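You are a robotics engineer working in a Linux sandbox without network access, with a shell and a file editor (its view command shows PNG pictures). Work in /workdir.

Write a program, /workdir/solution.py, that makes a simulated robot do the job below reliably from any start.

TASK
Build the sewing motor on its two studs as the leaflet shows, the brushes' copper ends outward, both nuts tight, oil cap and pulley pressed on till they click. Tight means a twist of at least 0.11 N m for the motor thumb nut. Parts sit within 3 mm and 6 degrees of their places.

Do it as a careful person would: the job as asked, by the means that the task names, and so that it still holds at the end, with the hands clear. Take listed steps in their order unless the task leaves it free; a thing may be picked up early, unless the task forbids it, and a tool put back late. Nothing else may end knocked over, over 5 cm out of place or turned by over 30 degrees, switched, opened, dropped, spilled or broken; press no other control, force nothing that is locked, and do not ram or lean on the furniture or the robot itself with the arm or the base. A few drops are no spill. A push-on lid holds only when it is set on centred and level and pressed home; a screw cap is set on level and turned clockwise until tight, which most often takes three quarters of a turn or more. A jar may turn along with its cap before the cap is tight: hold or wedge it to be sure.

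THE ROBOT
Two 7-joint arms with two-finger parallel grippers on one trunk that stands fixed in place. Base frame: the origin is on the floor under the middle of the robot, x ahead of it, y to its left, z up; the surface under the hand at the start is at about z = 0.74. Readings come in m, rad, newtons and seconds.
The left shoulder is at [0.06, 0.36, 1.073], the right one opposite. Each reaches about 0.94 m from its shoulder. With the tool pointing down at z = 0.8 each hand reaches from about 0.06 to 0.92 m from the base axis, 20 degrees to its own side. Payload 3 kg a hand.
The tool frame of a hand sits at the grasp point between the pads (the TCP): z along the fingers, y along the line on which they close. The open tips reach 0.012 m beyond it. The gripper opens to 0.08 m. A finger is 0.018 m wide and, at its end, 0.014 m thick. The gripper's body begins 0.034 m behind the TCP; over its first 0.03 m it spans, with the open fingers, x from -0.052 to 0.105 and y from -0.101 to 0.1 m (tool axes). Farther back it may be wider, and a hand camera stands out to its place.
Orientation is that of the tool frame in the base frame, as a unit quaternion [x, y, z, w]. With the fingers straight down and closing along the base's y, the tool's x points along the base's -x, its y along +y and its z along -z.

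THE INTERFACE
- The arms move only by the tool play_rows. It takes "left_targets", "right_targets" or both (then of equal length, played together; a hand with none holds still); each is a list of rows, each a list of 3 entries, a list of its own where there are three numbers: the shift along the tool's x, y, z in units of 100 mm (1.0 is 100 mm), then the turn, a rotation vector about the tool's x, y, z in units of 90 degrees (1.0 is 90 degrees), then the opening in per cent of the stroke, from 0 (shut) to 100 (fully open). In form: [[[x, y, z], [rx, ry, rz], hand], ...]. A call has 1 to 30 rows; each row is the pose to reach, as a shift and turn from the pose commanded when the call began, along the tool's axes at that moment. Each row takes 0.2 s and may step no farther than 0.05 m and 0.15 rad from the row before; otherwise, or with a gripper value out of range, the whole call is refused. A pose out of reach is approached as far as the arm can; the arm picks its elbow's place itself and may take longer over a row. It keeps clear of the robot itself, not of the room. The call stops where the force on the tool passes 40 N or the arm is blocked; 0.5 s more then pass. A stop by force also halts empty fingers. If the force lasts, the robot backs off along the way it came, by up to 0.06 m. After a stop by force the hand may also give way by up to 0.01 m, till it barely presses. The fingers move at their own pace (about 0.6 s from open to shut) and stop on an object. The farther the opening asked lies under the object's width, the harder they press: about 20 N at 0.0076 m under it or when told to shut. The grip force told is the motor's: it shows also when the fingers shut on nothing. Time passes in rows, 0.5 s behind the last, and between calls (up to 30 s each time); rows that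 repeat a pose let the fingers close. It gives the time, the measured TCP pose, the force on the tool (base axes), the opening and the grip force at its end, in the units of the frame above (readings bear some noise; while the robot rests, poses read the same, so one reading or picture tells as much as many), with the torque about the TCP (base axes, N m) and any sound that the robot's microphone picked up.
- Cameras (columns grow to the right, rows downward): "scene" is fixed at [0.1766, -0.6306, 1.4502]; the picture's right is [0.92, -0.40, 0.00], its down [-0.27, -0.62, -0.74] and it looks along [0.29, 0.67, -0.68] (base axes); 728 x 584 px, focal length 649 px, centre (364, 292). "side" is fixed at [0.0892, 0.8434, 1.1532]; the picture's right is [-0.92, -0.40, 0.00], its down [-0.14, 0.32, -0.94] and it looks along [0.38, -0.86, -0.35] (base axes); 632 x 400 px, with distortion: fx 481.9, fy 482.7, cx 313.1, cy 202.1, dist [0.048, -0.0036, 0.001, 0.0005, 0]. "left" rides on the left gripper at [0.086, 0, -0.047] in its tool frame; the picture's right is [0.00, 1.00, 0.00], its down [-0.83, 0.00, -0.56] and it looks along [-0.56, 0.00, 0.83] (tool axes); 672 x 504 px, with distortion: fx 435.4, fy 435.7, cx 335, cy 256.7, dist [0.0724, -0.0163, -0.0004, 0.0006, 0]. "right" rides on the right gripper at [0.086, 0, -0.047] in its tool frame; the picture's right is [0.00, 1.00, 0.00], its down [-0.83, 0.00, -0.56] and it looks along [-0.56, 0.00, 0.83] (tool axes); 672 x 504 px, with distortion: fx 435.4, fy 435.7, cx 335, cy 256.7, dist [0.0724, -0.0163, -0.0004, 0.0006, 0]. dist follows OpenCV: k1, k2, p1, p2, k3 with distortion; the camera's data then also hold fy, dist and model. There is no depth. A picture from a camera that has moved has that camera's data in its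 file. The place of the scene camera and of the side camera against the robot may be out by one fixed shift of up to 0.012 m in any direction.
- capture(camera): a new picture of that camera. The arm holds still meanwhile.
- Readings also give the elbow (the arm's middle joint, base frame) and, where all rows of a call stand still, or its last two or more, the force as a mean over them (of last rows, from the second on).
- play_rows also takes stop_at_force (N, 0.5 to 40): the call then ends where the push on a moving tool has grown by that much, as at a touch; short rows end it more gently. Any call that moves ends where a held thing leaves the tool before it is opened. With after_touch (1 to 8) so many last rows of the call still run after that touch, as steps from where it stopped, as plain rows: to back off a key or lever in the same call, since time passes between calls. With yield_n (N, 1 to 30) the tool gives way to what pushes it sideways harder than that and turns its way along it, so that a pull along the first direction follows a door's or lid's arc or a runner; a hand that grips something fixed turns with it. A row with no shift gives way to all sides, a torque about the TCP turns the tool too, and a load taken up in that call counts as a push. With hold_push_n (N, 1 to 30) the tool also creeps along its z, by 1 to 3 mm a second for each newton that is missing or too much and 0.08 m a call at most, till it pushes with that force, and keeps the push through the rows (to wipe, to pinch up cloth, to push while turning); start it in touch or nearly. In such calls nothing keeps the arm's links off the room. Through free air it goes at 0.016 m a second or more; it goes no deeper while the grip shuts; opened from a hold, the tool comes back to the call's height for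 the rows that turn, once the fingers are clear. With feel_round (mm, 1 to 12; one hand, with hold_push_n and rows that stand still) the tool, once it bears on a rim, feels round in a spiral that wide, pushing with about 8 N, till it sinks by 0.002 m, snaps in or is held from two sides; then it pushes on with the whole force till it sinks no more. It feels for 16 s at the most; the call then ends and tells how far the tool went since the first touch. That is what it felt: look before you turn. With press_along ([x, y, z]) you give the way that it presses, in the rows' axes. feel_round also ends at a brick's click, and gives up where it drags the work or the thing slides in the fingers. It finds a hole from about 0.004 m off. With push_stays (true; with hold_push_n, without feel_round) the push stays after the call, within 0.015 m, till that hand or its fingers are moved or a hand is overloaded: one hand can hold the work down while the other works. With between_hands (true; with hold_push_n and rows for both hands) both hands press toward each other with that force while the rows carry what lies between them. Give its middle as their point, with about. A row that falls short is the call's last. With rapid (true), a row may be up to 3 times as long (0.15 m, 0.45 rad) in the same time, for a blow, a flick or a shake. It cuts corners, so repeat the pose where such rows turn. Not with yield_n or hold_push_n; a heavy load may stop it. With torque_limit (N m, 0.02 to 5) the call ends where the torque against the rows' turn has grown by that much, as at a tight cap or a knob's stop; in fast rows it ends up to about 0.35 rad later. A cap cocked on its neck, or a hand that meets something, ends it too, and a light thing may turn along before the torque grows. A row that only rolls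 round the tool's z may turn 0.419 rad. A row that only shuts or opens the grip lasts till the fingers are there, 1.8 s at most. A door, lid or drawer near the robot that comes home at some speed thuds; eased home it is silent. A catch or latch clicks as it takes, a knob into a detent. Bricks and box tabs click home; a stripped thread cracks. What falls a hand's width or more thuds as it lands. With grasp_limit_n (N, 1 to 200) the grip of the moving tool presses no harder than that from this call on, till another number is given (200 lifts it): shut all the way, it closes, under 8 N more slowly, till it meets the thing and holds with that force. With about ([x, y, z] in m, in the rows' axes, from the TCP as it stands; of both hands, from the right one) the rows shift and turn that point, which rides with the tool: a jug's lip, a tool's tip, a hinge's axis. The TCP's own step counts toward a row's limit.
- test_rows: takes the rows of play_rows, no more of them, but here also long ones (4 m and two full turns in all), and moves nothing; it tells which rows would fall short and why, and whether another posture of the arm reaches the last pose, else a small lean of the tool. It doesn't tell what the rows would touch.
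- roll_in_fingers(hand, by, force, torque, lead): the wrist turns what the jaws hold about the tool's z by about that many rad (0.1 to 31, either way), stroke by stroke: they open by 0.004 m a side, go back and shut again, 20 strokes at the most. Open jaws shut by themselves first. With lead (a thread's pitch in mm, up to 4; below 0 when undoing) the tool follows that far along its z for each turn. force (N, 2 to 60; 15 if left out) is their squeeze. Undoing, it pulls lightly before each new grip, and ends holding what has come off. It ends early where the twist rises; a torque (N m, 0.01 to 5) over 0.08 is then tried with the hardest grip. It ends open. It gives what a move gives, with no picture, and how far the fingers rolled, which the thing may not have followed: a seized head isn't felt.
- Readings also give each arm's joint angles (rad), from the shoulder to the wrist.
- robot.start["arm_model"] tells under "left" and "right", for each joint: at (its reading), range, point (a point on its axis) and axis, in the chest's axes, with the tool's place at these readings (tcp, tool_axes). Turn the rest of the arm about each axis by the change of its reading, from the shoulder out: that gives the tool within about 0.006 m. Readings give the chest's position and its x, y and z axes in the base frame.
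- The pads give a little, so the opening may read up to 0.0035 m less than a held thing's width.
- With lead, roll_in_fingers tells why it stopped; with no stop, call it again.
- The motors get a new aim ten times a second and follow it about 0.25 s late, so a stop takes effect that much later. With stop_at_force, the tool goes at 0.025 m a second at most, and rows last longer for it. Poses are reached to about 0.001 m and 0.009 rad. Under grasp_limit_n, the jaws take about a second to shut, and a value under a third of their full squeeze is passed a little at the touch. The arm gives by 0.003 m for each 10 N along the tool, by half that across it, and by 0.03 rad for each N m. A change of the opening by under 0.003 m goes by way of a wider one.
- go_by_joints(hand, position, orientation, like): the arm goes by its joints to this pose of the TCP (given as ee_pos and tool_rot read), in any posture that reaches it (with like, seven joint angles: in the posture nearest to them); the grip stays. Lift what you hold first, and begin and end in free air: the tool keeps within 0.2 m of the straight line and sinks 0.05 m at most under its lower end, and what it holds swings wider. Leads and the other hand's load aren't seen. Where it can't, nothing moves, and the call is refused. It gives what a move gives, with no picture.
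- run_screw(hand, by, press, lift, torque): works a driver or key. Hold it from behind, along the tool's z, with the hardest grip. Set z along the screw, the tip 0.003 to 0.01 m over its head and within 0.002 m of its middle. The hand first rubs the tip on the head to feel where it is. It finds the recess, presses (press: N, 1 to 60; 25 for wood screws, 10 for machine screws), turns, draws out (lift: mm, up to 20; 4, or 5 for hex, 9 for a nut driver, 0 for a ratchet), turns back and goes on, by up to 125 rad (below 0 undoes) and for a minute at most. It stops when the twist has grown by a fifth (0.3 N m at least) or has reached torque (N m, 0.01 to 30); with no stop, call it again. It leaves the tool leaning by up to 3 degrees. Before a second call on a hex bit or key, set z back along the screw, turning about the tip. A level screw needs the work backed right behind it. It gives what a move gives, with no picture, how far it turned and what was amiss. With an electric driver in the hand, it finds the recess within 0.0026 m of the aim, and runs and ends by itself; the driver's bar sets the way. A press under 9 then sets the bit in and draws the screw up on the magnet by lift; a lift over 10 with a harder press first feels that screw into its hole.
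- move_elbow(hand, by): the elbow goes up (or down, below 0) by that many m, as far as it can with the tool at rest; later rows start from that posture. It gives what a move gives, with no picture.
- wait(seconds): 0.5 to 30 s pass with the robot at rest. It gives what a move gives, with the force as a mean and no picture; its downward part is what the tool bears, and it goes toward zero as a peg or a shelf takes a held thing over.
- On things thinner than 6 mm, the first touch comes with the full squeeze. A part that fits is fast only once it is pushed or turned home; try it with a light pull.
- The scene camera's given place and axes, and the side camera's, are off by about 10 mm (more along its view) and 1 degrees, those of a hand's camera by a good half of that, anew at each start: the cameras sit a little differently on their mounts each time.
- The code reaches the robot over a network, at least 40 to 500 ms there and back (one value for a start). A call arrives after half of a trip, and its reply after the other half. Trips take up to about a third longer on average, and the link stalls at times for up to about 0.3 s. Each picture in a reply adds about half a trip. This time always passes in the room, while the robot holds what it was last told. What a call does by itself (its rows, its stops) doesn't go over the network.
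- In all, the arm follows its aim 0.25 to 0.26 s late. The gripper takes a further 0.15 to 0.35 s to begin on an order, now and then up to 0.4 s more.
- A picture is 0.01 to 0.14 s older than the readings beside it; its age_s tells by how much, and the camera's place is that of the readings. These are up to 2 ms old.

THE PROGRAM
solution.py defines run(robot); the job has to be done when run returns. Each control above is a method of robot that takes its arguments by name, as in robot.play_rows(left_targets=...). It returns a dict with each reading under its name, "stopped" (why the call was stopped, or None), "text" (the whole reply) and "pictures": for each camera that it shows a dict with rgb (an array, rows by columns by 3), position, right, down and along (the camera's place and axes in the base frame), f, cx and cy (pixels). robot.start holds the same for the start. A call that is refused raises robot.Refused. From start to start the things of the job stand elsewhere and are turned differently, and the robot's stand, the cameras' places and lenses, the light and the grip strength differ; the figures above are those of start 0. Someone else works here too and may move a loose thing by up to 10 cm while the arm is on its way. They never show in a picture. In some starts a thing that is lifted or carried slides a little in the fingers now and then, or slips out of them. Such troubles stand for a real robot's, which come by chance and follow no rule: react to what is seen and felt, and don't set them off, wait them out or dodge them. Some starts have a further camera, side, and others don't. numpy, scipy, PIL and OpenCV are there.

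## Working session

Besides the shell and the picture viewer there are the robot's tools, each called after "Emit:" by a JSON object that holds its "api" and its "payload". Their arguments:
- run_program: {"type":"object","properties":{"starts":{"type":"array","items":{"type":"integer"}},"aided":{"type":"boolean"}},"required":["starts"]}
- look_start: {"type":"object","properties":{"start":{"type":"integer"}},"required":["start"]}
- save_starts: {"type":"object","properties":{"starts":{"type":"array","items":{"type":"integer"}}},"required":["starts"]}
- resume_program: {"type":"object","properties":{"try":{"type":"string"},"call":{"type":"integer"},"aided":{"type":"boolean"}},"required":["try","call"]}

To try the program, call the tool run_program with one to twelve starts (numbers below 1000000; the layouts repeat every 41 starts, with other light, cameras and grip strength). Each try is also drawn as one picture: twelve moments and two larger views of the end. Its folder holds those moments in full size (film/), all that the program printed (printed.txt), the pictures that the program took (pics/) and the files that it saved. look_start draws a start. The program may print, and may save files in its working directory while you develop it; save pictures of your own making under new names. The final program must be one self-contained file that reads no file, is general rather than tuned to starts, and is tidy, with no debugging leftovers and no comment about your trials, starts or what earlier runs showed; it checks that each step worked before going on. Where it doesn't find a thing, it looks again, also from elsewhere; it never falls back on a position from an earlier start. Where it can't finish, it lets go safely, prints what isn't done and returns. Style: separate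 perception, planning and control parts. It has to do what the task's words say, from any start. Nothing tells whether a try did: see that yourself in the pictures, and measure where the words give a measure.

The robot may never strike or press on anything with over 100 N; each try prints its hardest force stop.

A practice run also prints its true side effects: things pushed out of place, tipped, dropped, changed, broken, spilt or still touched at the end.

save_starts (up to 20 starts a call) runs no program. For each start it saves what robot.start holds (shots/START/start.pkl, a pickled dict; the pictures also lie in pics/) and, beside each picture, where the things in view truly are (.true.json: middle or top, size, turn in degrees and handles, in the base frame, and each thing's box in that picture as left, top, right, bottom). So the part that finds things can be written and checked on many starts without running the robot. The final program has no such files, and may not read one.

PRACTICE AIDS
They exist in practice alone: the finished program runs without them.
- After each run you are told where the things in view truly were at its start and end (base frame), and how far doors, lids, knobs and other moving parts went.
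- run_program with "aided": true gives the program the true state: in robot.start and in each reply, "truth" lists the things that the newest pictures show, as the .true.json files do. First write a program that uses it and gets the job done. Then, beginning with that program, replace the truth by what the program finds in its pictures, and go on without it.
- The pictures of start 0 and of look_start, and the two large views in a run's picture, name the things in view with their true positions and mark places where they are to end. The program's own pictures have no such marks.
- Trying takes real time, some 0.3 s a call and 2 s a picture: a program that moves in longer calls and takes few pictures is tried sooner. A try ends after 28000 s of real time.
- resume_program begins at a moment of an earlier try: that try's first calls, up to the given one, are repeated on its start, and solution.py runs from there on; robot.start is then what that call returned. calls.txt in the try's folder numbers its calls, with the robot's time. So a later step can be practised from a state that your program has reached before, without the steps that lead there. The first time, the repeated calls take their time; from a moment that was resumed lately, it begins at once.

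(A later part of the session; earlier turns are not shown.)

```bash
cd /workdir && cat src/i_grip.py src/k_arm.py
```

```text
# ======================================================================================
# Planning: how to take a part, and where to set it down
# ======================================================================================

HOVER = 0.05


class Pinch:
    """Two opposite faces that the fingers may close on, and the places of touch midway between them (part frame)."""

    def __init__(self, azimuth, width, along, heights, cost=0):
        self.azimuth, self.width, self.cost = azimuth * DEG, width * MM, cost
        self.across = turn(Z * self.azimuth) @ Y
        self.touch = apply(upright((0, 0, 0), self.azimuth), MM * np.array([(x, 0, z) for x in along for z in heights]))


def all_round(width, *bands, azimuths=range(0, 180, 15), cost=0):
    heights = np.concatenate([np.arange(low, high + 0.1) for low, high in bands])
    return [Pinch(azimuth, width, [0], heights, cost) for azimuth in azimuths]


def flats_and_ends(along, flats, ends):
    return [Pinch(0, 53.8, along, flats)] + all_round(67.8, ends, azimuths=range(50, 131, 20))


# The first pinch of a kind is the one by which it is fitted; for round parts they all are alike.
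PINCHES = {BUSH: all_round(15.9, (0.7, 12.7)), WICK: all_round(28, (0.4, 6.4)), FAN: all_round(39.6, (0.3, 7.3)),
           WASHER: all_round(15.9, (0.2, 3.2)), CAP: all_round(33.8, (0.4, 7.4)), SLEEVE: all_round(11.7, (0.4, 9.4)),
           NUT: all_round(17.8, (5, 12.8)), PULLEY: all_round(21.9, (0, 2), (10, 14)),
           ARMATURE: all_round(33.8, (40, 62)) + all_round(6.2, (82, 100), azimuths=[0], cost=6) + all_round(6.2, (102, 120), azimuths=[0], cost=9),
           PLATE: flats_and_ends((-3, 0, 3), (0.5, 2, 4, 6), (0.5, 15.5)),
           FIELD: flats_and_ends((-8, -4, 0, 4, 8), range(12, 41, 4), (12, 41)),
           SHIELD: flats_and_ends((-8, -4, 0, 4, 8), (19.5, 22, 24.5), (4, 24)),
           BRUSH: [Pinch(0, 15.7, (-2.8, -1, 1, 2.8), (3.5, 5.5, 7.5, 9.5, 11.5)), Pinch(90, 5.8, (-4, -2, 0, 2, 4), range(1, 12, 2))]}


class Hold:
    """How the tool sits on a part (in the part's frame), the width between the pads, and how the part is to be set down."""

    def __init__(self, tool, width, cost=0.0, down=None, askew=False):
        self.tool, self.width, self.cost, self.down, self.askew = tool, width, cost, down, askew


class Stop:
    """A tool pose to go to, the pose from which it is approached (hover), and the arm's posture there."""

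    def __init__(self, index, pose, hover, posture, opening, cost):
        self.index, self.pose, self.hover, self.posture, self.opening, self.cost = index, pose, hover, posture, opening, cost


class Transfer:
    """One arm takes a part; it then fits it, or (with put) sets it down at the pose down."""

    def __init__(self, arm, part, hold, pick, put=None, down=None):
        self.arm, self.part, self.hold, self.pick, self.put, self.down = arm, part, hold, pick, put, down


def squared(part):
    """A part's pose; that of a round one turned about its axis so that its y is level."""
    if part.kind.period or tilt_of(part.pose) % np.pi < 0.5 * DEG:
        return part.pose
    return part.pose @ upright((0, 0, 0), np.arctan2(-part.pose[2, 1], -part.pose[2, 0]))


def stops(room, arm, poses, hovers, costs, widths, ignore=(), load=None):
    """Those of the poses that the arm reaches and that leave room for open fingers, roughly the best first."""
    poses, hovers = np.array(poses), np.array(hovers)
    costs = costs + dislike(arm, hovers)
    for width in set(widths):
        alike = np.flatnonzero(np.array(widths) == width)
        costs[alike[room.fixed_gap(poses[alike], hand_boxes(width + 4 * MM)) < 0.8 * MM]] = np.inf
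    usable = np.flatnonzero(np.isfinite(costs))
    if not len(usable):
        return
    Q, effort = arm.chain.postures(poses[usable], arm.joints)
    waiting = []
    for k in np.argsort(effort + costs[usable])[:np.isfinite(effort).sum()]:
        index, cost = usable[k], effort[k] + costs[usable[k]]
        while waiting and waiting[0].cost <= cost:
            yield waiting.pop(0)
        path = np.array([poses[index], *line_between(poses[index], hovers[index], 4)])
        gaps = {}
        for opening in np.minimum(widths[index] + np.array([14, 9, 4.5]) * MM, FULL_OPENING):
            if room.fixed_gap(path, hand_boxes(opening)).min() > 0.8 * MM:
                gaps[opening] = min(room.parts_gap(path, hand_boxes(opening, load), ignore).min(), (opening - widths[index]) / 2)
                if gaps[opening] > 4.4 * MM:
                    break
        opening = max(gaps, key=gaps.get, default=None)
        if opening and gaps[opening] > 1 * MM:
            postures, ok = arm.chain.follows(path, Q[k])
            if ok.all() and room.arm_gap(arm.chain, postures[[0, -1]], ignore).min() > 0:
                tight = 0.6 * max(0, 5 - gaps[opening] / MM)
                waiting = sorted(waiting + [Stop(index, poses[index], hovers[index], postures[-1], opening, cost + tight)],
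                                 key=lambda stop: stop.cost)
    yield from waiting


def picks(room, arm, part, holds, ignore=()):
    poses = [squared(part) @ hold.tool for hold in holds]
    return stops(room, arm, poses, [pose @ frame(Z * -HOVER) for pose in poses], [hold.cost for hold in holds],
                 [hold.width for hold in holds], [part, *ignore])


def fitting_holds(step, on_peg=True):
    """The holds by which a part can be fitted: straight from above."""
    pinches = PINCHES[step.kind][:1] if step.kind.period else [pinch for pinch in PINCHES[step.kind] if not pinch.cost]
    tips = step.tips if on_peg else max(step.tips, 1.2 * MM)
    return [Hold(frame(Z * (tips + FINGER_TIP), grip_axes(pinch.azimuth + half)) @ frame(X * -step.lead), step.width or pinch.width)
            for pinch in pinches for half in (0, np.pi)]


def seat_stops(room, arm, motor, step):
    """For the two headings along the studs' line (seat frame: 0 or half a turn): how the arm gets to the seat, if at all."""
    found = {}
    for half, hold in enumerate(fitting_holds(step)[:2]):
        pose = motor.seat(step) @ hold.tool
        pose[2, 3] = max(pose[2, 3], LOWEST_BETWEEN_STUDS)
        hover = pose.copy()
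        hover[2, 3] = STUD_TOP + step.tips + FINGER_TIP + 0.027
        stop = next(stops(room, arm, [pose], [hover], [0], [hold.width], motor.parts), None)
        if stop and step.kind is NUT:
            rolled = np.array([pose @ upright((0, 0, 0), roll) for roll in np.linspace(-STROKE, STROKE, 5) / 2])
            postures, ok = arm.chain.follows(rolled, stop.posture)
            clear = room.hand_gap(rolled, stop.opening, ignore=motor.parts).min() > 0.002
            stop = stop if ok.all() and clear and room.arm_gap(arm.chain, postures, motor.parts).min() > 0 else None
        if stop:
            found[half] = stop
    return found


def plan_seating(room, arm, motor, step):
    """How an arm gets to a step's seat with what it holds: the half turn (0 or 1) and the stop."""
    seats = seat_stops(room, arm, motor, step)
    if step.kind is BRUSH and arm.load:
        seats = {half: stop for half, stop in seats.items() if (arm.load.in_hand[0, 0] < 0) == half}
    if not seats:
        raise Trouble("the %s arm doesn't reach the motor" % arm.side)
    return min(seats.items(), key=lambda seat: seat[1].cost)


def plan_fitting(room, seats, step, part, ignore=()):
    """The best way to take a part so that it can go straight to its seat; seats has each arm's seat_stops."""
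    if tilt_of(part.pose) > 50 * DEG:
        return None
    plans = []
    for arm, reached in seats.items():
        holds = [hold for k, hold in enumerate(fitting_holds(step, part.on_peg)) if reached and (step.kind is not BRUSH or k in reached)]
        pick = next(picks(room, arm, part, holds, ignore), None) if holds else None
        if pick:
            cost = pick.cost + min(stop.cost for stop in reached.values()) + 0.7 * arm.parked
            plans.append((cost, Transfer(arm, part, holds[pick.index], pick)))
    return min(plans, key=lambda plan: plan[0], default=(0, None))[1]


def rightings(part, pinch):
    """How a part may be turned about a pinch to be set down: upright, or on its side if it is upside down.

    It may be let go somewhat short of that, to settle by itself. Gives pairs of its axes when set down and a cost.
    """
    up = squared(part)[2, :3]
    angle = np.arctan2(np.cross(up, Z) @ pinch.across, up[2])
    shorts = (0,) if part.kind is ARMATURE else (0, 7, 14, 21)
    if abs(angle) < 135 * DEG:
        return [(turn(pinch.across * np.sign(angle) * short * DEG), short / 5) for short in shorts]
    sides = [side for side in (1, -1) for rest in part.kind.rests if abs(rest[2, 2]) < 0.5
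             and (not part.kind.period or turn(pinch.across * side * np.pi / 2)[2] @ rest[2] > 0.9)]
    return [(turn(pinch.across * side * (90 + short) * DEG), short / 7) for side in sides for short in shorts]


def levelled(R):
    """The axes that a part takes when it is let go on level ground."""
    axis = R[:, 2]
    return swing(axis, axis * ([0, 0, 1] if abs(axis[2]) > 0.7 else [1, 1, 0])) @ R


def seat_pads(room, part, pinch, width, axes, down, lift):
    """Where the pads cover most of a pinch while the tips clear the ground, both as the part lies and as it is set down."""
    pose, centre = squared(part), pinch.touch.mean(0)
    grid = np.array(list(itertools.product(np.arange(-8, 8.1, 1), [0], np.arange(-20, 2, 0.5)))) * MM
    touch = ((pinch.touch - centre) @ axes)[None] - grid[:, None]
    covered = (np.abs(touch[..., 0]) < 7.5 * MM) & (touch[..., 2] > -4 * MM) & (touch[..., 2] < FINGER_TIP - 0.6 * MM)
    spans = [np.where(covered, touch[..., k], -1).max(1) - np.where(covered, touch[..., k], 1).min(1) for k in (0, 2)]
    span = np.where(covered.any(1), np.hypot(*spans), 0)
    tips = centre + (grid[:, None] + box_corners(hand_boxes(width + 6 * MM)[:1])) @ axes.T
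    clear = (room.headroom(apply(pose, tips)).min(1) > 1.0 * MM) & ((tips @ down[2]).min(1) + lift > (part.shape.points @ down[2]).min() + 0.6 * MM)
    merit = np.where(clear & (span > 3 * MM), np.minimum(span, 0.012) - 0.25 * np.abs(grid[:, 0]) - 0.05 * np.abs(grid[:, 2] + 0.004), -1)
    k = merit.argmax()
    return frame(centre + axes @ grid[k], axes), 250 * (0.012 - merit[k]) if merit[k] > 0 else np.inf


def shifting_holds(room, part, righting, askew):
    """The holds by which a part can be set down elsewhere: as it lies, or (righting) standing better than that.

    With askew, the fingers meet the part at a slant, as they have to in tight places.
    """
    holds, R = [], squared(part)[:3, :3]
    in_stand = righting and part.kind is ARMATURE
    skews = [(0, 0)]
    if askew:
        skews = [(12, 0), (-12, 0)] + [(0, a) for a in (15, -15, 30, -30) if part.kind is BRUSH or abs(R[2, 2]) < 0.5]
    leans = (0, -14, 20) if askew else (0, 15, -12, -20, -29, 30, 39, 47)
    for pinch, (roll, twist), sign in itertools.product(PINCHES[part.kind], np.array(skews) * DEG, (1, -1)):
        y = sign * pinch.across
        level = abs(R[2] @ y)
        if level > (0.47 if part.kind.period or abs(R[2, 2]) > 0.5 else 0.03):
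            continue
        z = unit(-R[2] + (R[2] @ y) * y)
        square = np.c_[np.cross(y, z), y, z] @ turn(Z * twist) @ turn(X * roll)
        width = pinch.width + min(np.ptp(part.shape.points @ z), 0.016) * np.sin(abs(roll)) + 0.016 * np.sin(abs(twist))
        for lean in np.array(leans) * DEG:
            axes = square @ turn(Y * lean)
            for down, cost in rightings(part, pinch) if righting else [(levelled(R), 0)]:
                put_lean = np.arctan2((down @ axes)[2, 0], -(down @ axes)[2, 2])
                if -(50 if in_stand else 30.5) * DEG < put_lean < (79 if in_stand else 48.5) * DEG:
                    tool, grip_cost = seat_pads(room, part, pinch, width, axes, down, STAND_DEPTH if in_stand else 0)
                    cost += grip_cost + pinch.cost + 2 * (lean ** 2 + put_lean ** 2 + level) + 4 * abs(twist)
                    if cost < np.inf and box_gap(hand_boxes(width)[3:], apply(inverse(tool), part.shape.points)) > 0.003:
                        holds.append(Hold(tool, width, cost, down, askew))
    return holds


def free_spots(room, part, motor, arms):
    """A few places on the board with room round them, within easy reach of the arms."""
    x, y = np.meshgrid(*[np.arange(0.05 - half, half - 0.045, 0.02) for half in BOARD_HALF])
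    spots = apply(room.board, np.c_[x.ravel(), y.ravel(), 0 * x.ravel()])
    cost = 2 * np.linalg.norm(spots - motor.base.middle, axis=1) + 25 * np.maximum(0.13 - room.leaflet_gap(spots), 0)
    for other in room.parts:
        gap = np.linalg.norm((spots - other.middle)[:, :2], axis=1) - other.footprint - part.footprint
        wanted = 0.11 if other.top > BOARD_Z + 0.06 else 0.05
        cost += np.where(gap < 0.015, np.inf, 40 * np.maximum(wanted - gap, 0))
    for arm in arms:
        cost += 20 * np.maximum(np.abs(np.linalg.norm((spots - arm.chain.pivots[0])[:, :2], axis=1) - 0.54) - 0.12, 0)
    chosen = []
    for spot in spots[np.argsort(cost)[:np.isfinite(cost).sum()]]:
        if len(chosen) < 4 and all(np.linalg.norm(spot - other) > 0.05 for other in chosen):
            chosen.append(spot)
    return chosen


def plan_put(room, arm, part, hold, spots, then=lambda down: True, ignore=()):
    """Where to set down a part that is held so: (stop, the part's pose there) or None; then has to agree to that pose."""
    yaws = np.arange(0, 360, 30) * DEG
    if part.kind is ARMATURE and tilt_of(hold.down) < 50 * DEG:
        downs = [upright(room.stand.pose[:3, 3] + Z * (room.stand.shape.high[2] - STAND_DEPTH), yaw) for yaw in yaws]
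    else:
        downs = [room.rest_pose(part.shape, turn(Z * yaw) @ hold.down, spot) for spot in spots for yaw in yaws]
    lowest = apply(downs[0] @ hold.tool, box_corners(hand_boxes(hold.width + 14 * MM)))[:, 2].min() - BOARD_Z
    poses = [shifted(down @ hold.tool, Z * np.clip(0.001 - lowest, 0.0005, 0.008)) for down in downs]
    options = stops(room, arm, poses, [shifted(pose, Z * 0.04) for pose in poses], 0.4 * (np.arange(len(poses)) // len(yaws)),
                    [hold.width] * len(poses), [part, *ignore])
    for stop in itertools.islice(options, 4):
        if then(downs[stop.index]):
            return stop, downs[stop.index]
    return None


def plan_unloading(room, arm, motor, hold=None):
    """Where to set down what an arm holds: turned as hold has it if that can be, else much as it hangs in an upright hand."""
    load = arm.load
    part = Part(load.kind, arm.pose @ load.in_hand)
    spots = free_spots(room, part, motor, [arm])
    for down in ([hold.down] if hold else []) + [levelled(grip_axes(0, lean * DEG) @ load.in_hand[:3, :3]) for lean in (0, 30, -20)]:
        put = plan_put(room, arm, part, Hold(inverse(load.in_hand), load.width + 1.2 * MM, down=down), spots) if spots else None
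        if put:
            return put
    raise Trouble("no place to set down the %s" % load.kind.name)


def plan_shift(room, arms, motor, part, righting, askew=False, fitters=(), then=lambda down: True, ignore=()):
    """A way to take a part and set it down with room round it (the armature, when it is righted: in its stand)."""
    holds = shifting_holds(room, part, righting, askew)
    streams = [zip(picks(room, arm, part, holds, ignore), itertools.repeat(arm)) for arm in arms] if holds else []
    for pick, arm in itertools.islice(heapq.merge(*streams, key=lambda option: option[0].cost), 12):
        spots = free_spots(room, part, motor, [arm] if arm in fitters else [arm, *fitters[:1]])
        put = plan_put(room, arm, part, holds[pick.index], spots, then, ignore) if spots else None
        if put:
            return Transfer(arm, part, holds[pick.index], pick, *put)
    return None


def plan_step(room, arms, motor, step, parts):
    """The next transfer towards fitting one of the parts: straight to its seat, else to a better place, else clearing a neighbour away."""
    seats = {arm: seat_stops(room, arm, motor, step) for arm in arms}
    fitters = [arm for arm in arms if seats[arm]]
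    if not fitters:
        raise Trouble("no arm reaches the motor")

    def shift(part, ignore=()):
        def can_go_on(down):
            there = Part(part.kind, settled(room, part.shape, down))
            if tilt_of(down) < 50 * DEG:
                return plan_fitting(room, seats, step, there, [part])
            return plan_shift(room, arms, motor, there, True, fitters=fitters, ignore=[part])

        ways = [(True, False)] * bool(tilt_of(part.pose) > 50 * DEG) + [(False, False), (False, True)]
        return first(plan_shift(room, arms, motor, part, righting, askew, fitters, can_go_on, ignore) for righting, askew in ways)

    def clearing(part):
        near = sorted((other for other in room.parts if other is not part and other.kind in PINCHES and other not in motor.parts
                       and not other.on_peg), key=lambda other: np.linalg.norm(other.middle - part.middle) - other.shape.radius)
        return first(plan_shift(room, arms, motor, other, False, askew) for other in near[:3]
                     if plan_fitting(room, seats, step, part, [other]) or shift(part, [other]) for askew in (False, True))

    parts = sorted(parts, key=lambda part: -part.merit)
    plan = first(plan_fitting(room, seats, step, part) for part in parts) or first(map(shift, parts)) or first(map(clearing, parts))
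    if plan is None:
        raise Trouble("no way to take the %s" % step.kind.name, parts[0].middle)
    return plan


def first(options):
    return next(filter(None, options), None)


def settled(room, shape, down):
    """How a shape that is let go at a slant will come to lie."""
    return down if tilt_of(down) < 0.5 * DEG else room.rest_pose(shape, levelled(down[:3, :3]), apply(down, shape.middle))


# ======================================================================================
# Control: one arm
# ======================================================================================

class Load:
    """What a hand holds: its kind, its pose in the tool frame, and the width between the pads."""

    def __init__(self, kind, in_hand, width):
        self.kind, self.shape, self.in_hand, self.width = kind, kind.shape, in_hand, width


class Arm:
    """Moves one arm, and keeps its last readings, the pose it was told (aim) and what it holds.

    While the hand is close to something, way_out has the opening and the pose that take it clear again.
    """

    def __init__(self, robot, side):
        self.robot, self.side = robot, side
        self.chain = Chain(robot.start["arm_model"][side], np.array(robot.start["chest position"]))
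        self.camera = Camera(side)
        self.load = self.way_out = None
        self.parked = False
        self.heard = ""
        self.missed = []
        self.read(robot.start)
        self.aim = self.pose
        self.opening = min(self.width, FULL_OPENING)

    def read(self, reply):
        self.pose = frame(reply[self.side + "_ee_pos"], Rotation.from_quat(reply[self.side + "_tool_rot"]).as_matrix())
        self.joints = np.array(reply[self.side + "_joint angles"])
        self.force = np.array(reply.get(self.side + "_mean force", reply[self.side + "_force"]))
        self.torque = np.array(reply[self.side + "_wrist_torque"])
        self.width = reply[self.side + "_width"]
        self.stopped = reply.get("stopped")
        self.heard += "".join(line for line in reply.get("text", "").splitlines() if line.startswith("heard"))

    def check_load(self):
        if self.load and self.width < 0.002:
            kind, self.load = self.load.kind, None
            raise Slipped("the %s slipped out" % kind.name, self.pose[:3, 3])

    @property
    def span(self):
        """The opening to reckon with for clearance."""
        return self.width if self.load else self.opening

    @property
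    def load_points(self):
        return apply(self.load.in_hand, self.load.shape.points) if self.load else None

    def play(self, rows, **options):
        """Plays rows of (pose, opening); True if they all ran."""
        base = inverse(self.aim)
        targets = [[list((base @ pose)[:3, 3] / 0.1), list(turn_vector((base @ pose)[:3, :3]) / (np.pi / 2)),
                    float(np.clip(100 * opening / FULL_OPENING, 0, 100))] for pose, opening in rows]
        path = [self.aim] + [pose for pose, _ in rows]
        try:
            self.read(self.robot.play_rows(**{self.side + "_targets": targets}, **options))
        except self.robot.Refused as refusal:
            raise Trouble("the %s arm refused a move: %s" % (self.side, refusal))
        self.aim, self.opening = rows[-1]
        self.parked = False
        if self.stopped:
            self.aim = nearest_on(path, self.pose)
        distance, angle = gap_between(self.aim, self.pose)
        astray = np.linalg.norm(self.force) < 4 and (distance > 0.004 or angle > 0.03)
        if astray:
            self.aim = self.pose
        self.check_load()
        return not (self.stopped or astray)

    def move(self, target, pace=0.045, rest=0, opening=None, **options):
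        """Goes straight to target in rows of pace metres, then rests for some rows; True if it got there."""
        opening = self.opening if opening is None else opening
        distance, angle = gap_between(self.aim, target)
        line = line_between(self.aim, target, int(max(1, np.ceil(distance / pace), np.ceil(angle / 0.14))))
        rows = [(pose, opening) for pose in line] + [(target, opening)] * rest
        return all(self.play(rows[k:k + 30], **options) for k in range(0, len(rows), 30))

    def go(self, target, **options):
        if not self.move(target, **options):
            raise Trouble("the %s arm didn't get there (%s)" % (self.side, self.stopped or "out of reach"))

    def settle(self, by, play):
        """Shifts the tool sideways till its reading has changed by that much, within play.

        The arm lands a little off its aim and doesn't follow very short steps, so it tries anew by way of longer ones.
        """
        place = self.pose[:3, 3] + by
        bias = 0.5 * (self.aim - self.pose)[:3, 3]
        for _ in range(24):
            miss = (place - self.pose[:3, 3]) * [1, 1, 0]
            if np.linalg.norm(miss) < play or np.linalg.norm(self.force) > 3:
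                return
            goal = frame([*(place + bias)[:2], self.aim[2, 3]], self.aim[:3, :3])
            self.play([(shifted(goal, Z * 0.003), self.opening), (goal, self.opening)], stop_at_force=4)
            bias = np.clip(bias + 0.5 * (place - self.pose[:3, 3]), -0.8 * MM, 0.8 * MM)

    def grip(self, opening):
        if opening > 0:
            self.load = None
        self.play([(self.aim, opening)])

    def wait(self, seconds=0.5):
        self.read(self.robot.wait(seconds=seconds))
        self.check_load()

    def withdraw(self):
        """Takes the hand clear of what it was working on."""
        if self.way_out:
            opening, pose = self.way_out
            if not self.load and abs(self.opening - opening) > 1e-4:
                self.grip(opening)
            self.way_out = None
            self.move(pose, pace=0.015)

    def swing(self, pose, joints, splits=2):
        """Goes by the joints; in halves where the robot doesn't take it at once."""
        try:
            self.read(self.robot.go_by_joints(hand=self.side, position=list(pose[:3, 3]), like=list(joints),
                                              orientation=list(Rotation.from_matrix(pose[:3, :3]).as_quat())))
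        except self.robot.Refused as refusal:
            if not splits:
                raise Trouble("the %s arm refused a move: %s" % (self.side, refusal))
            middle = (self.joints + joints) / 2
            self.swing(self.chain.tools(middle[None])[0], middle, splits - 1)
            self.swing(pose, joints, splits - 1)
            return
        self.parked = False
        self.aim = self.pose if self.stopped else pose
        self.check_load()
        if self.stopped:
            raise Trouble("the %s arm was stopped on its way (%s)" % (self.side, self.stopped))

    def travel(self, room, goal, posture, opening=None):
        """Goes to goal by a route that keeps clear of the room; empty fingers end at the given opening."""
        if opening is not None and opening < self.opening - 1e-4:
            self.grip(opening)
        try:
            for pose, joints in plan_route(room, self, goal, posture):
                self.go(pose) if joints is None else self.swing(pose, joints)
        except Slipped:
            raise
        except Trouble:
            self.missed.append(goal)
            raise
        if opening is not None and opening > self.opening + 1e-4:
            self.grip(opening)

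    def park(self, room):
        """Swings out to its own side, where the other arm doesn't come."""
        if not self.parked:
            place = self.chain.pivots[0] * [1, 1, 0] + [0.3, 0.3 * self.chain.side, 1.13]
            found = first_clear(room, self, [frame(place, grip_axes(h * DEG)) for h in range(0, 360, 45)], 0)
            self.travel(room, *found[1:])
            self.parked = True

    def look(self):
        """A picture, once the arm has come to rest."""
        self.wait()
        picture = self.robot.capture(camera=self.side)["pictures"][self.side]
        return View(picture, self.camera, self.pose[:3, 3], self.width)
```

```bash
cd /workdir && cat src/m_bench.py src/n_job.py
```

```text
# ======================================================================================
# The job: looking round
# ======================================================================================

SWEEP = [(-0.09, 0.33), (0.1, 0.33), (0.1, 0.11), (-0.09, 0.11)]
ANY_HEADING = np.arange(4) * np.pi / 2


class Bench:
    """The two arms and what is known of the room; it takes the looks that keep this true."""

    def __init__(self, robot):
        self.arms = [Arm(robot, side) for side in ("left", "right")]
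        self.room = Room()
        self.motor = None
        self.refuted = []

    def make_way_for(self, arm):
        for other in self.arms:
            if other is not arm and self.room.board is not None:
                other.park(self.room)

    def see(self, point, distance, headings=ANY_HEADING, slant=0.0, arm=None):
        """Views of point: one, by the given arm or the one that is placed best, or none if no arm gets there."""
        for _ in range(3):
            looks = [(look[0] + 1.5 * looker.parked, looker, look[1:]) for looker in ([arm] if arm else self.arms)
                     if (look := plan_look(self.room, looker, point, distance, headings, slant))]
            if not looks:
                break
            _, looker, goal = min(looks, key=lambda look: look[0])
            try:
                self.make_way_for(looker)
                looker.travel(self.room, *goal, None if looker.load else FULL_OPENING)
                return [looker.look()]
            except Slipped:
                raise
            except Trouble as trouble:
                print(trouble)
        return []

    def sweep(self, arm, heading=0.0, slant=0.0):
        """Views that cover the arm's half of the board and the table round it."""
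        return [view for x, y in SWEEP for view in
                self.see(apply(self.room.board, [x, y * arm.chain.side, 0]), 0.33, [heading, heading + np.pi], slant, arm)]

    def circle(self, base, arm):
        """Close views of the base from four sides."""
        return [view for k in range(4) for view in
                self.see(base.middle, 0.21, [yaw_of(base.pose) + (25 + 90 * k) * DEG], CAMERA_PITCH, arm)]

    def survey(self, heading=0.0):
        """Finds the board, the base and the parts, and how the hand cameras sit."""
        room = self.room = Room()
        for arm in self.arms:
            arm.camera = Camera(arm.side)
            arm.move(shifted(arm.aim, Z * (1.14 - arm.aim[2, 3])))
        high = [view for arm in self.arms for view in
                self.see(np.array([0.52, 0.2 * arm.chain.side, BOARD_Z]), 0.54, [np.pi + heading], 8 * DEG, arm)]
        room.board = find_board(high)
        balance_colours(high)
        base = find_base(room, high) or find_base(room, [view for arm in self.arms for view in self.sweep(arm, heading + np.pi / 2)])
        if base is None:
            raise Trouble("the motor's base isn't in sight")
        base = Part(BASE, upright([*base.pose[:2, 3], BOARD_Z], yaw_of(base.pose)))
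        room.parts, wide, close = [base], [], []
        for arm in self.arms:
            wide += self.sweep(arm, heading)
            close += self.circle(base, arm)
        calibrate(high + wide + close, [base])
        if any(sum(edge_merit([view], base) > 0.3 for view in close if view.camera is arm.camera) < 2 for arm in self.arms):
            raise Trouble("the views of the base don't agree")
        room.board = find_board(wide)
        balance_colours(wide)
        room.parts += find_pegged(room, wide)
        room.stand = room.parts[-1]
        room.leaflet = find_leaflet(high + wide, room.board)
        self.motor = Motor(base)
        room.parts += find_parts(room, wide, LOOSE, room.parts)

    def loose(self, kind=None):
        """The known parts that still have to be fitted."""
        return [part for part in self.room.parts if part.kind in PINCHES and part not in self.motor.parts and kind in (None, part.kind)]

    def refresh(self, views):
        """Forgets the loose parts that the views don't bear out, and finds those that are missing."""
        room = self.room
        for part in self.loose():
            near = seen_in(views, part.middle, part.shape.radius)
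            if near and not part.on_peg and refit(near, part, 0.003, screens_for(room, part)).merit < LIKELY:
                room.parts.remove(part)
        wanted = [step.kind for step in STEPS[len(self.motor.parts) - 1:]]
        for part in self.loose():
            if part.kind in wanted:
                wanted.remove(part.kind)
        phantoms = [part for part in self.refuted if sum(overlap(part, other) for other in self.refuted) > 1]
        room.parts += find_parts(room, views, wanted, room.parts + phantoms)

    def refute(self, part):
        """Forgets a part that a close look didn't bear out (on a peg: three such looks), and looks round its place."""
        self.refuted.append(part)
        if not part.on_peg or self.refuted.count(part) > 2:
            self.room.parts.remove(part)
            self.look_near(part.middle)

    def look_near(self, place):
        """Looks over the ground round a place where a part was last."""
        self.refresh(self.see(np.array([*place[:2], BOARD_Z]), 0.32))

    def look_everywhere(self, turn_number):
        """Looks over the whole bench, from other sides each time."""
        heading, slant = [(90, 0), (45, 22), (135, 22), (0, 0)][turn_number % 4]
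        self.refresh([view for arm in sorted(self.arms, key=lambda arm: arm.parked) for view in self.sweep(arm, heading * DEG, slant * DEG)])

    def find_motor(self, arm):
        """Makes sure where the motor stands, looking from farther off."""
        motor = self.motor
        for distance, bearing in ((0.26, 60), (0.36, 150), (0.36, 100)):
            headings = yaw_of(motor.base.pose) + np.array([bearing, bearing + 180]) * DEG
            for view in self.see(motor.base.middle, distance, headings, 25 * DEG, arm):
                if measure_motor(view, motor, arm.load):
                    return
                known, base = motor.base.pose, find_base(self.room, [view], self.loose() + held_part(view, arm.load))
                if base:
                    motor.move_to(upright([*base.pose[:2, 3], BOARD_Z], yaw_of(turned_like(base, known))))
                    if measure_motor(view, motor, arm.load):
                        return
                    motor.move_to(known)
        raise Trouble("the motor isn't in sight")

    def inspect(self, arm, step, view=None):
        """A step's part as it sits on the motor: as the given view shows it, or from the sides if that leaves a doubt."""
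        seat, found = self.motor.seat(step), []
        sides = (side for bearing in (90, -90) for side in
                 self.see(apply(seat, step.kind.shape.middle), 0.17, [yaw_of(seat) + bearing * DEG], 35 * DEG, arm))
        for view in itertools.chain(filter(None, [view]), sides):
            measure_motor(view, self.motor)
            found.append(measure_seated(view, self.motor, step))
            if found[-1].merit > 0.3 and self.motor.is_home(found[-1], step):
                return found[-1]
        return max(found, key=lambda part: part.merit, default=Part(step.kind, seat))


# ======================================================================================
# The job: taking, setting down and fitting parts
# ======================================================================================

GENTLY, FIRMLY, SNAPPING = 7, 11, 26
SEATED, TIGHT, TIGHTER = 0.08, 0.115, 0.14
NUT_OPENING = 0.024
SNAP_ON = (CAP, PULLEY)
GIVE = 0.15 * MM
PECKS = [radius * MM * turn(Z * (radius + 2 * np.pi * (k * stride % count) / count))[:2, 0]
         for radius, count, stride in ((0.7, 5, 2), (1.3, 8, 3), (2.1, 11, 4)) for k in range(count)]


class Builder:
    """Works through the leaflet; faults lists what it couldn't make sure of."""

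    def __init__(self, bench):
        self.bench, self.room, self.motor = bench, bench.room, bench.motor
        self.faults = []

    def take(self, plan):
        """Picks a part up; False if a close look shows that it doesn't lie as was planned for."""
        arm, part, room = plan.arm, plan.part, self.room
        self.bench.make_way_for(arm)
        arm.travel(room, plan.pick.hover, plan.pick.posture, plan.pick.opening)
        found = resight(room, arm.look(), part)
        if found is None:
            arm.missed.append(plan.pick.hover)
            self.bench.refute(part)
            return False
        found.pose = turned_like(found, part.pose)
        room.parts[room.parts.index(part)] = found
        distance, angle = gap_between(squared(found) @ plan.hold.tool, plan.pick.pose)
        pick = found.kind is part.kind and distance < 0.005 and angle < 7 * DEG and next(picks(room, arm, found, [plan.hold]), None)
        if not pick:
            return False
        self.close_on(arm, found, pick, plan.hold)
        return True

    def close_on(self, arm, part, pick, hold):
        """Comes down round a part, grips it and lifts it."""
        arm.move(pick.hover @ frame(Z * 0.01), opening=pick.opening)
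        arm.way_out = pick.opening, pick.hover
        arm.move(pick.pose, pace=0.01, stop_at_force=GENTLY)
        arm.wait()
        miss = pick.pose[:3, 3] - arm.pose[:3, 3]
        if np.linalg.norm(miss) > 0.0025:
            arm.missed.append(pick.hover)
            raise Trouble("the fingers didn't get round the %s" % part.kind.name, part.middle)
        arm.settle(miss, 0.7 * MM)
        arm.grip(0)
        if not (0.003 if hold.askew else hold.width - 0.0035) < arm.width < hold.width + 0.0025:
            arm.missed.append(pick.hover)
            raise Trouble("the grip on the %s is %.1f mm wide" % (part.kind.name, arm.width / MM), part.middle)
        self.room.lift(part)
        arm.load = Load(part.kind, inverse(arm.pose) @ part.pose, arm.width)
        arm.load.in_hand = measure_gripped(arm.look(), part, hold.askew)
        arm.way_out = pick.opening, shifted(arm.aim, Z * 0.04)
        arm.withdraw()

    def check_hold(self, arm, view, most):
        """Measures the load anew; False if it has slid in the fingers by more than most, or turned."""
        load = arm.load
        before, load.in_hand = load.in_hand, measure_load(view, load, self.motor.parts)
        distance, angle = slide_between(load.shape, before, load.in_hand)
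        return distance < most and angle < 3 * DEG and abs(arm.width - load.width) < 0.0025

    def set_down(self, arm, hold=None, put=None, down=None):
        """Sets the load down as planned; without a plan, on a free spot and much as it hangs."""
        load, room = arm.load, self.room
        for _ in range(3):
            put, down = (put, down) if put else plan_unloading(room, arm, self.motor, hold)
            arm.travel(room, put.hover, put.posture)
            opening, load.width = put.opening, arm.width
            if self.check_hold(arm, arm.look(), 0.002):
                break
            put = None
        in_stand = load.kind is ARMATURE and tilt_of(down) < 50 * DEG
        mark = np.zeros(3) if in_stand else load.shape.middle
        goal = shifted(arm.aim, apply(down, mark) - apply(arm.pose @ load.in_hand, mark))
        arm.way_out = opening, shifted(goal, Z * 0.04)
        arm.go(shifted(goal, Z * 0.02))
        if not in_stand:
            arm.move(shifted(goal, Z * -0.0015), pace=0.005, stop_at_force=3)
        elif not self.push_home(arm, goal[2, 3], GENTLY, near=0.004):
            raise Trouble("the armature didn't go into its stand")
        arm.grip(opening)
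        room.parts.append(Part(load.kind, settled(room, load.shape, down), on_peg=in_stand))
        arm.withdraw()

    @staticmethod
    def push_home(arm, height, force, deeper=0.0015, near=0.002):
        """Lowers the load till the tool is near height; True if it gets there. Where it is blocked, it pecks round about."""
        centre, least, pecks = arm.aim[:2, 3], np.inf, iter(PECKS)
        for _ in range(len(PECKS) + 12):
            arm.move(shifted(arm.aim, Z * (height - deeper - arm.aim[2, 3])), pace=0.005, stop_at_force=force)
            short = arm.pose[2, 3] - height
            if short < near:
                return True
            if short < least - 0.001:
                centre, least, pecks = arm.aim[:2, 3] + GIVE * arm.force[:2], short, iter(PECKS)
            offset = next(pecks, None)
            if offset is None:
                break
            above = shifted(arm.aim, Z * (arm.pose[2, 3] + 0.002 - arm.aim[2, 3]))
            arm.play([(above, arm.opening), (frame([*(centre + offset), above[2, 3]], above[:3, :3]), arm.opening)])
        return False

    def sight_motor(self, arm, step):
        """Looks at the load and the motor together: the shift that brings the load over its way in, and whether the base was clear to see."""
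        view = arm.look()
        if not self.check_hold(arm, view, 3.5 * step.play):
            raise Trouble("the %s has slid in the fingers" % step.name)
        seen = measure_motor(view, self.motor, arm.load)
        if step.kind is BRUSH:
            measure_plate(view, self.motor, arm.load)
        if step.over_shaft and (view.tool @ arm.load.in_hand)[2, 3] > step.entry + 0.015:
            measure_shaft(view, self.motor, arm.load)
        return (self.motor.way_in(step)[:3, 3] - (view.tool @ arm.load.in_hand)[:3, 3]) * [1, 1, 0], seen

    def line_up(self, arm, step):
        """Brings the load to just over its way in; gives the opening that will free it."""
        for made_sure in (False, True):
            half, seat = plan_seating(self.room, arm, self.motor, step)
            arm.travel(self.room, seat.hover, seat.posture)
            miss, seen = self.sight_motor(arm, step)
            if made_sure or (seen and np.linalg.norm(miss) < 0.015):
                break
            self.bench.find_motor(arm)
        heading = wrap(yaw_of(self.motor.way_in(step)) + half * np.pi - yaw_of(arm.aim))
        over = nudged(arm.aim, np.r_[miss, Z * heading])
        arm.go(over)
        arm.way_out = seat.opening, over
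        height = max(step.entry + 0.003 + arm.load.in_hand[2, 3], LOWEST_BETWEEN_STUDS)
        arm.go(shifted(over, Z * (height - over[2, 3])), stop_at_force=GENTLY)
        for share in (1, 0.6) if step.play < 0.4 * MM else (1,):
            arm.settle(share * self.sight_motor(arm, step)[0], step.play)
        return seat.opening

    def insert(self, arm, step):
        """Brings the load home from just over its way in; True if the hand has felt it arrive, False if it has to drop the rest."""
        hang = arm.load.in_hand[2, 3]
        height = self.motor.seat(step)[2, 3] + hang
        if step.kind in SNAP_ON:
            arrived = self.push_home(arm, height + 0.003, FIRMLY, 0)
            if arrived:
                arm.move(shifted(arm.aim, Z * (height - 0.007 - arm.aim[2, 3])), pace=0.002, stop_at_force=SNAPPING)
        elif step.kind is NUT:
            arrived = self.push_home(arm, height + 0.0045, 5)
            if arrived:
                self.screw_down(arm, step, height)
        elif arm.aim[2, 3] > LOWEST_BETWEEN_STUDS + 0.001:
            if step.over_shaft and self.push_home(arm, step.entry + hang - 0.006, FIRMLY, 0):
                arm.move(shifted(arm.aim, (self.motor.seat(step) - self.motor.way_in(step))[:3, 3]), stop_at_force=GENTLY)
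            arrived = self.push_home(arm, max(height, LOWEST_BETWEEN_STUDS + 0.0015), FIRMLY)
        else:
            return False
        if not arrived:
            raise Trouble("the %s didn't go in" % step.name)
        return True

    def screw_down(self, arm, step, height):
        """Runs the nut down stroke by stroke till it is seated, and twists it tight."""
        middle = frame([*((arm.pose @ arm.load.in_hand) + arm.aim - arm.pose)[:2, 3], height], arm.aim[:3, :3])
        start = middle @ upright((0, 0, 0), -STROKE / 2)
        arm.load = None

        def stopped_by(twist, angle=STROKE, pace=10 * DEG):
            """Grips the nut anew and turns it, by pace a row; True if it resists with that twist."""
            back = line_between(arm.aim, start, 5)
            arm.play([(arm.aim, NUT_OPENING)] + [(pose, NUT_OPENING) for pose in back] + [(start, NUT_OPENING), (start, 0)])
            if not 0.012 < arm.width < 0.021:
                raise Slipped("the fingers lost the %s" % step.name, middle[:3, 3])
            turned = line_between(arm.aim, start @ upright(Z * 0.0008, angle), round(angle / pace))
            return not arm.play([(pose, 0) for pose in turned], torque_limit=twist)

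        seated = any(stopped_by(SEATED) and stopped_by(SEATED, 40 * DEG, 4 * DEG) for _ in range(40))
        tight = seated and (sum(stopped_by(TIGHTER, 40 * DEG, 2 * DEG) for _ in range(3)) > 1 or stopped_by(TIGHT, 40 * DEG, 2 * DEG))
        if not tight:
            self.faults.append("the %s doesn't resist with the twist that makes it tight" % step.name)
        arm.grip(NUT_OPENING)
        arm.move(middle)

    def press_down(self, arm, step):
        """Presses on a part of the motor with the fingertips."""
        planned, seat = self.motor.seat(step), plan_seating(self.room, arm, self.motor, step)[1]
        arm.travel(self.room, seat.hover, seat.posture, step.straddle)
        measure_motor(arm.look(), self.motor)
        over = shifted(arm.aim, (self.motor.way_in(step) - planned)[:3, 3] * [1, 1, 0])
        arm.go(over)
        arm.way_out = step.straddle, over
        height = max(planned[2, 3] + FINGER_TIP, LOWEST_BETWEEN_STUDS)
        arm.move(shifted(over, Z * (height - over[2, 3])), pace=0.005, stop_at_force=SNAPPING if step.kind in SNAP_ON else FIRMLY)
        arm.withdraw()

    def fit(self, arm, step):
        """Puts the load on the motor, and makes sure that it sits in its place."""
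        view, felt, arm.heard = None, False, ""
        try:
            opening = self.line_up(arm, step)
            felt = self.insert(arm, step)
            arm.grip(0.021 if step.kind is BRUSH else min(opening, arm.width + 0.009))
            arm.way_out = arm.opening, arm.way_out[1]
            arm.move(shifted(arm.aim, Z * min(0.045, arm.way_out[1][2, 3] - arm.aim[2, 3])), pace=0.015)
            view = arm.look()
        except Slipped as slip:
            print("%s: %s" % (step.name, slip))
        arm.withdraw()
        for pressed in range(3):
            part = self.bench.inspect(arm, step, view)
            if part.merit < (0.12 if felt else LIKELY):
                raise Trouble("the %s isn't in its place" % step.name, self.motor.base.middle)
            home = self.motor.is_home(part, step) and (step.kind not in SNAP_ON or "snap" in arm.heard)
            if home or pressed == 2:
                break
            self.press_down(arm, step)
            view = None
        if not home:
            self.faults.append("the %s doesn't seem to be home" % step.name)
        self.motor.parts.append(part)
        self.room.parts.append(part)

    def transfer(self, plan, step=None):
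        """Carries out a plan; True if that has fitted the step's part."""
        if self.take(plan):
            if not plan.put:
                self.fit(plan.arm, step)
                return True
            self.set_down(plan.arm, plan.hold, plan.put, plan.down)
        return False

    def uncover(self, kind):
        """Moves a large part elsewhere (the armature: into its stand), and looks where it lay."""
        for part in self.bench.loose(kind):
            plan = None if part.on_peg else plan_shift(self.room, self.bench.arms, self.motor, part, kind is ARMATURE)
            if plan:
                self.transfer(plan)
                self.bench.look_near(part.middle)

    def searches(self):
        """Ways to find a missing part, in the order in which to try them."""
        looks = [functools.partial(self.bench.look_everywhere, turn_number) for turn_number in range(4)]
        moves = [functools.partial(self.uncover, kind) for kind in (ARMATURE, SHIELD, PLATE, FIELD)]
        return iter([looks[0], moves[0], *looks[1:3], *moves[1:], looks[3]])

    def recover(self, trouble):
        """Frees the hands after a trouble, and looks at what it may have changed."""
        for arm in self.bench.arms:
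            arm.withdraw()
            if arm.load:
                self.set_down(arm)
        if trouble.place is not None:
            self.bench.look_near(trouble.place)

    def complete(self, step):
        """Tries till a step is done; False if it can't be."""
        trouble, told, searches = None, [], self.searches()
        for _ in range(24):
            try:
                if trouble:
                    self.recover(trouble)
                    trouble = None
                if self.bench.loose(step.kind):
                    if self.attempt(step):
                        return True
                elif search := next(searches, None):
                    search()
                else:
                    print("%s: it isn't to be found" % step.name)
                    break
            except Trouble as error:
                print("%s: %s" % (step.name, error))
                trouble = error
                told.append(str(error))
                if told.count(told[-1]) > 5:
                    break
        return False

    def attempt(self, step):
        return self.transfer(plan_step(self.room, self.bench.arms, self.motor, step, self.bench.loose(step.kind)), step)

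    def clear_away(self):
        """Sets down what the hands still hold, and takes them clear of the work."""
        for arm in sorted(self.bench.arms, key=lambda arm: arm.parked):
            for _ in range(3):
                try:
                    arm.withdraw()
                    if arm.load:
                        self.set_down(arm)
                    arm.park(self.room)
                except Trouble as trouble:
                    print(trouble)


def build(bench):
    """Fits the parts that are still missing, and tells what is left undone."""
    builder = Builder(bench)
    try:
        for step in STEPS[len(bench.motor.parts) - 1:]:
            if not builder.complete(step):
                break
    finally:
        builder.clear_away()
        undone = builder.faults + ["the %s isn't fitted" % step.name for step in STEPS[len(bench.motor.parts) - 1:]]
        print("Not done: " + "; ".join(undone) if undone else "The motor is built.")


def run(robot):
    bench = Bench(robot)
    for heading in (0, 90, 45):
        try:
            bench.survey(heading * DEG)
        except Trouble as trouble:
            print(trouble)
        else:
            return build(bench)
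    print("Not done: nothing is fitted, since the board and the motor's base weren't found.")
```

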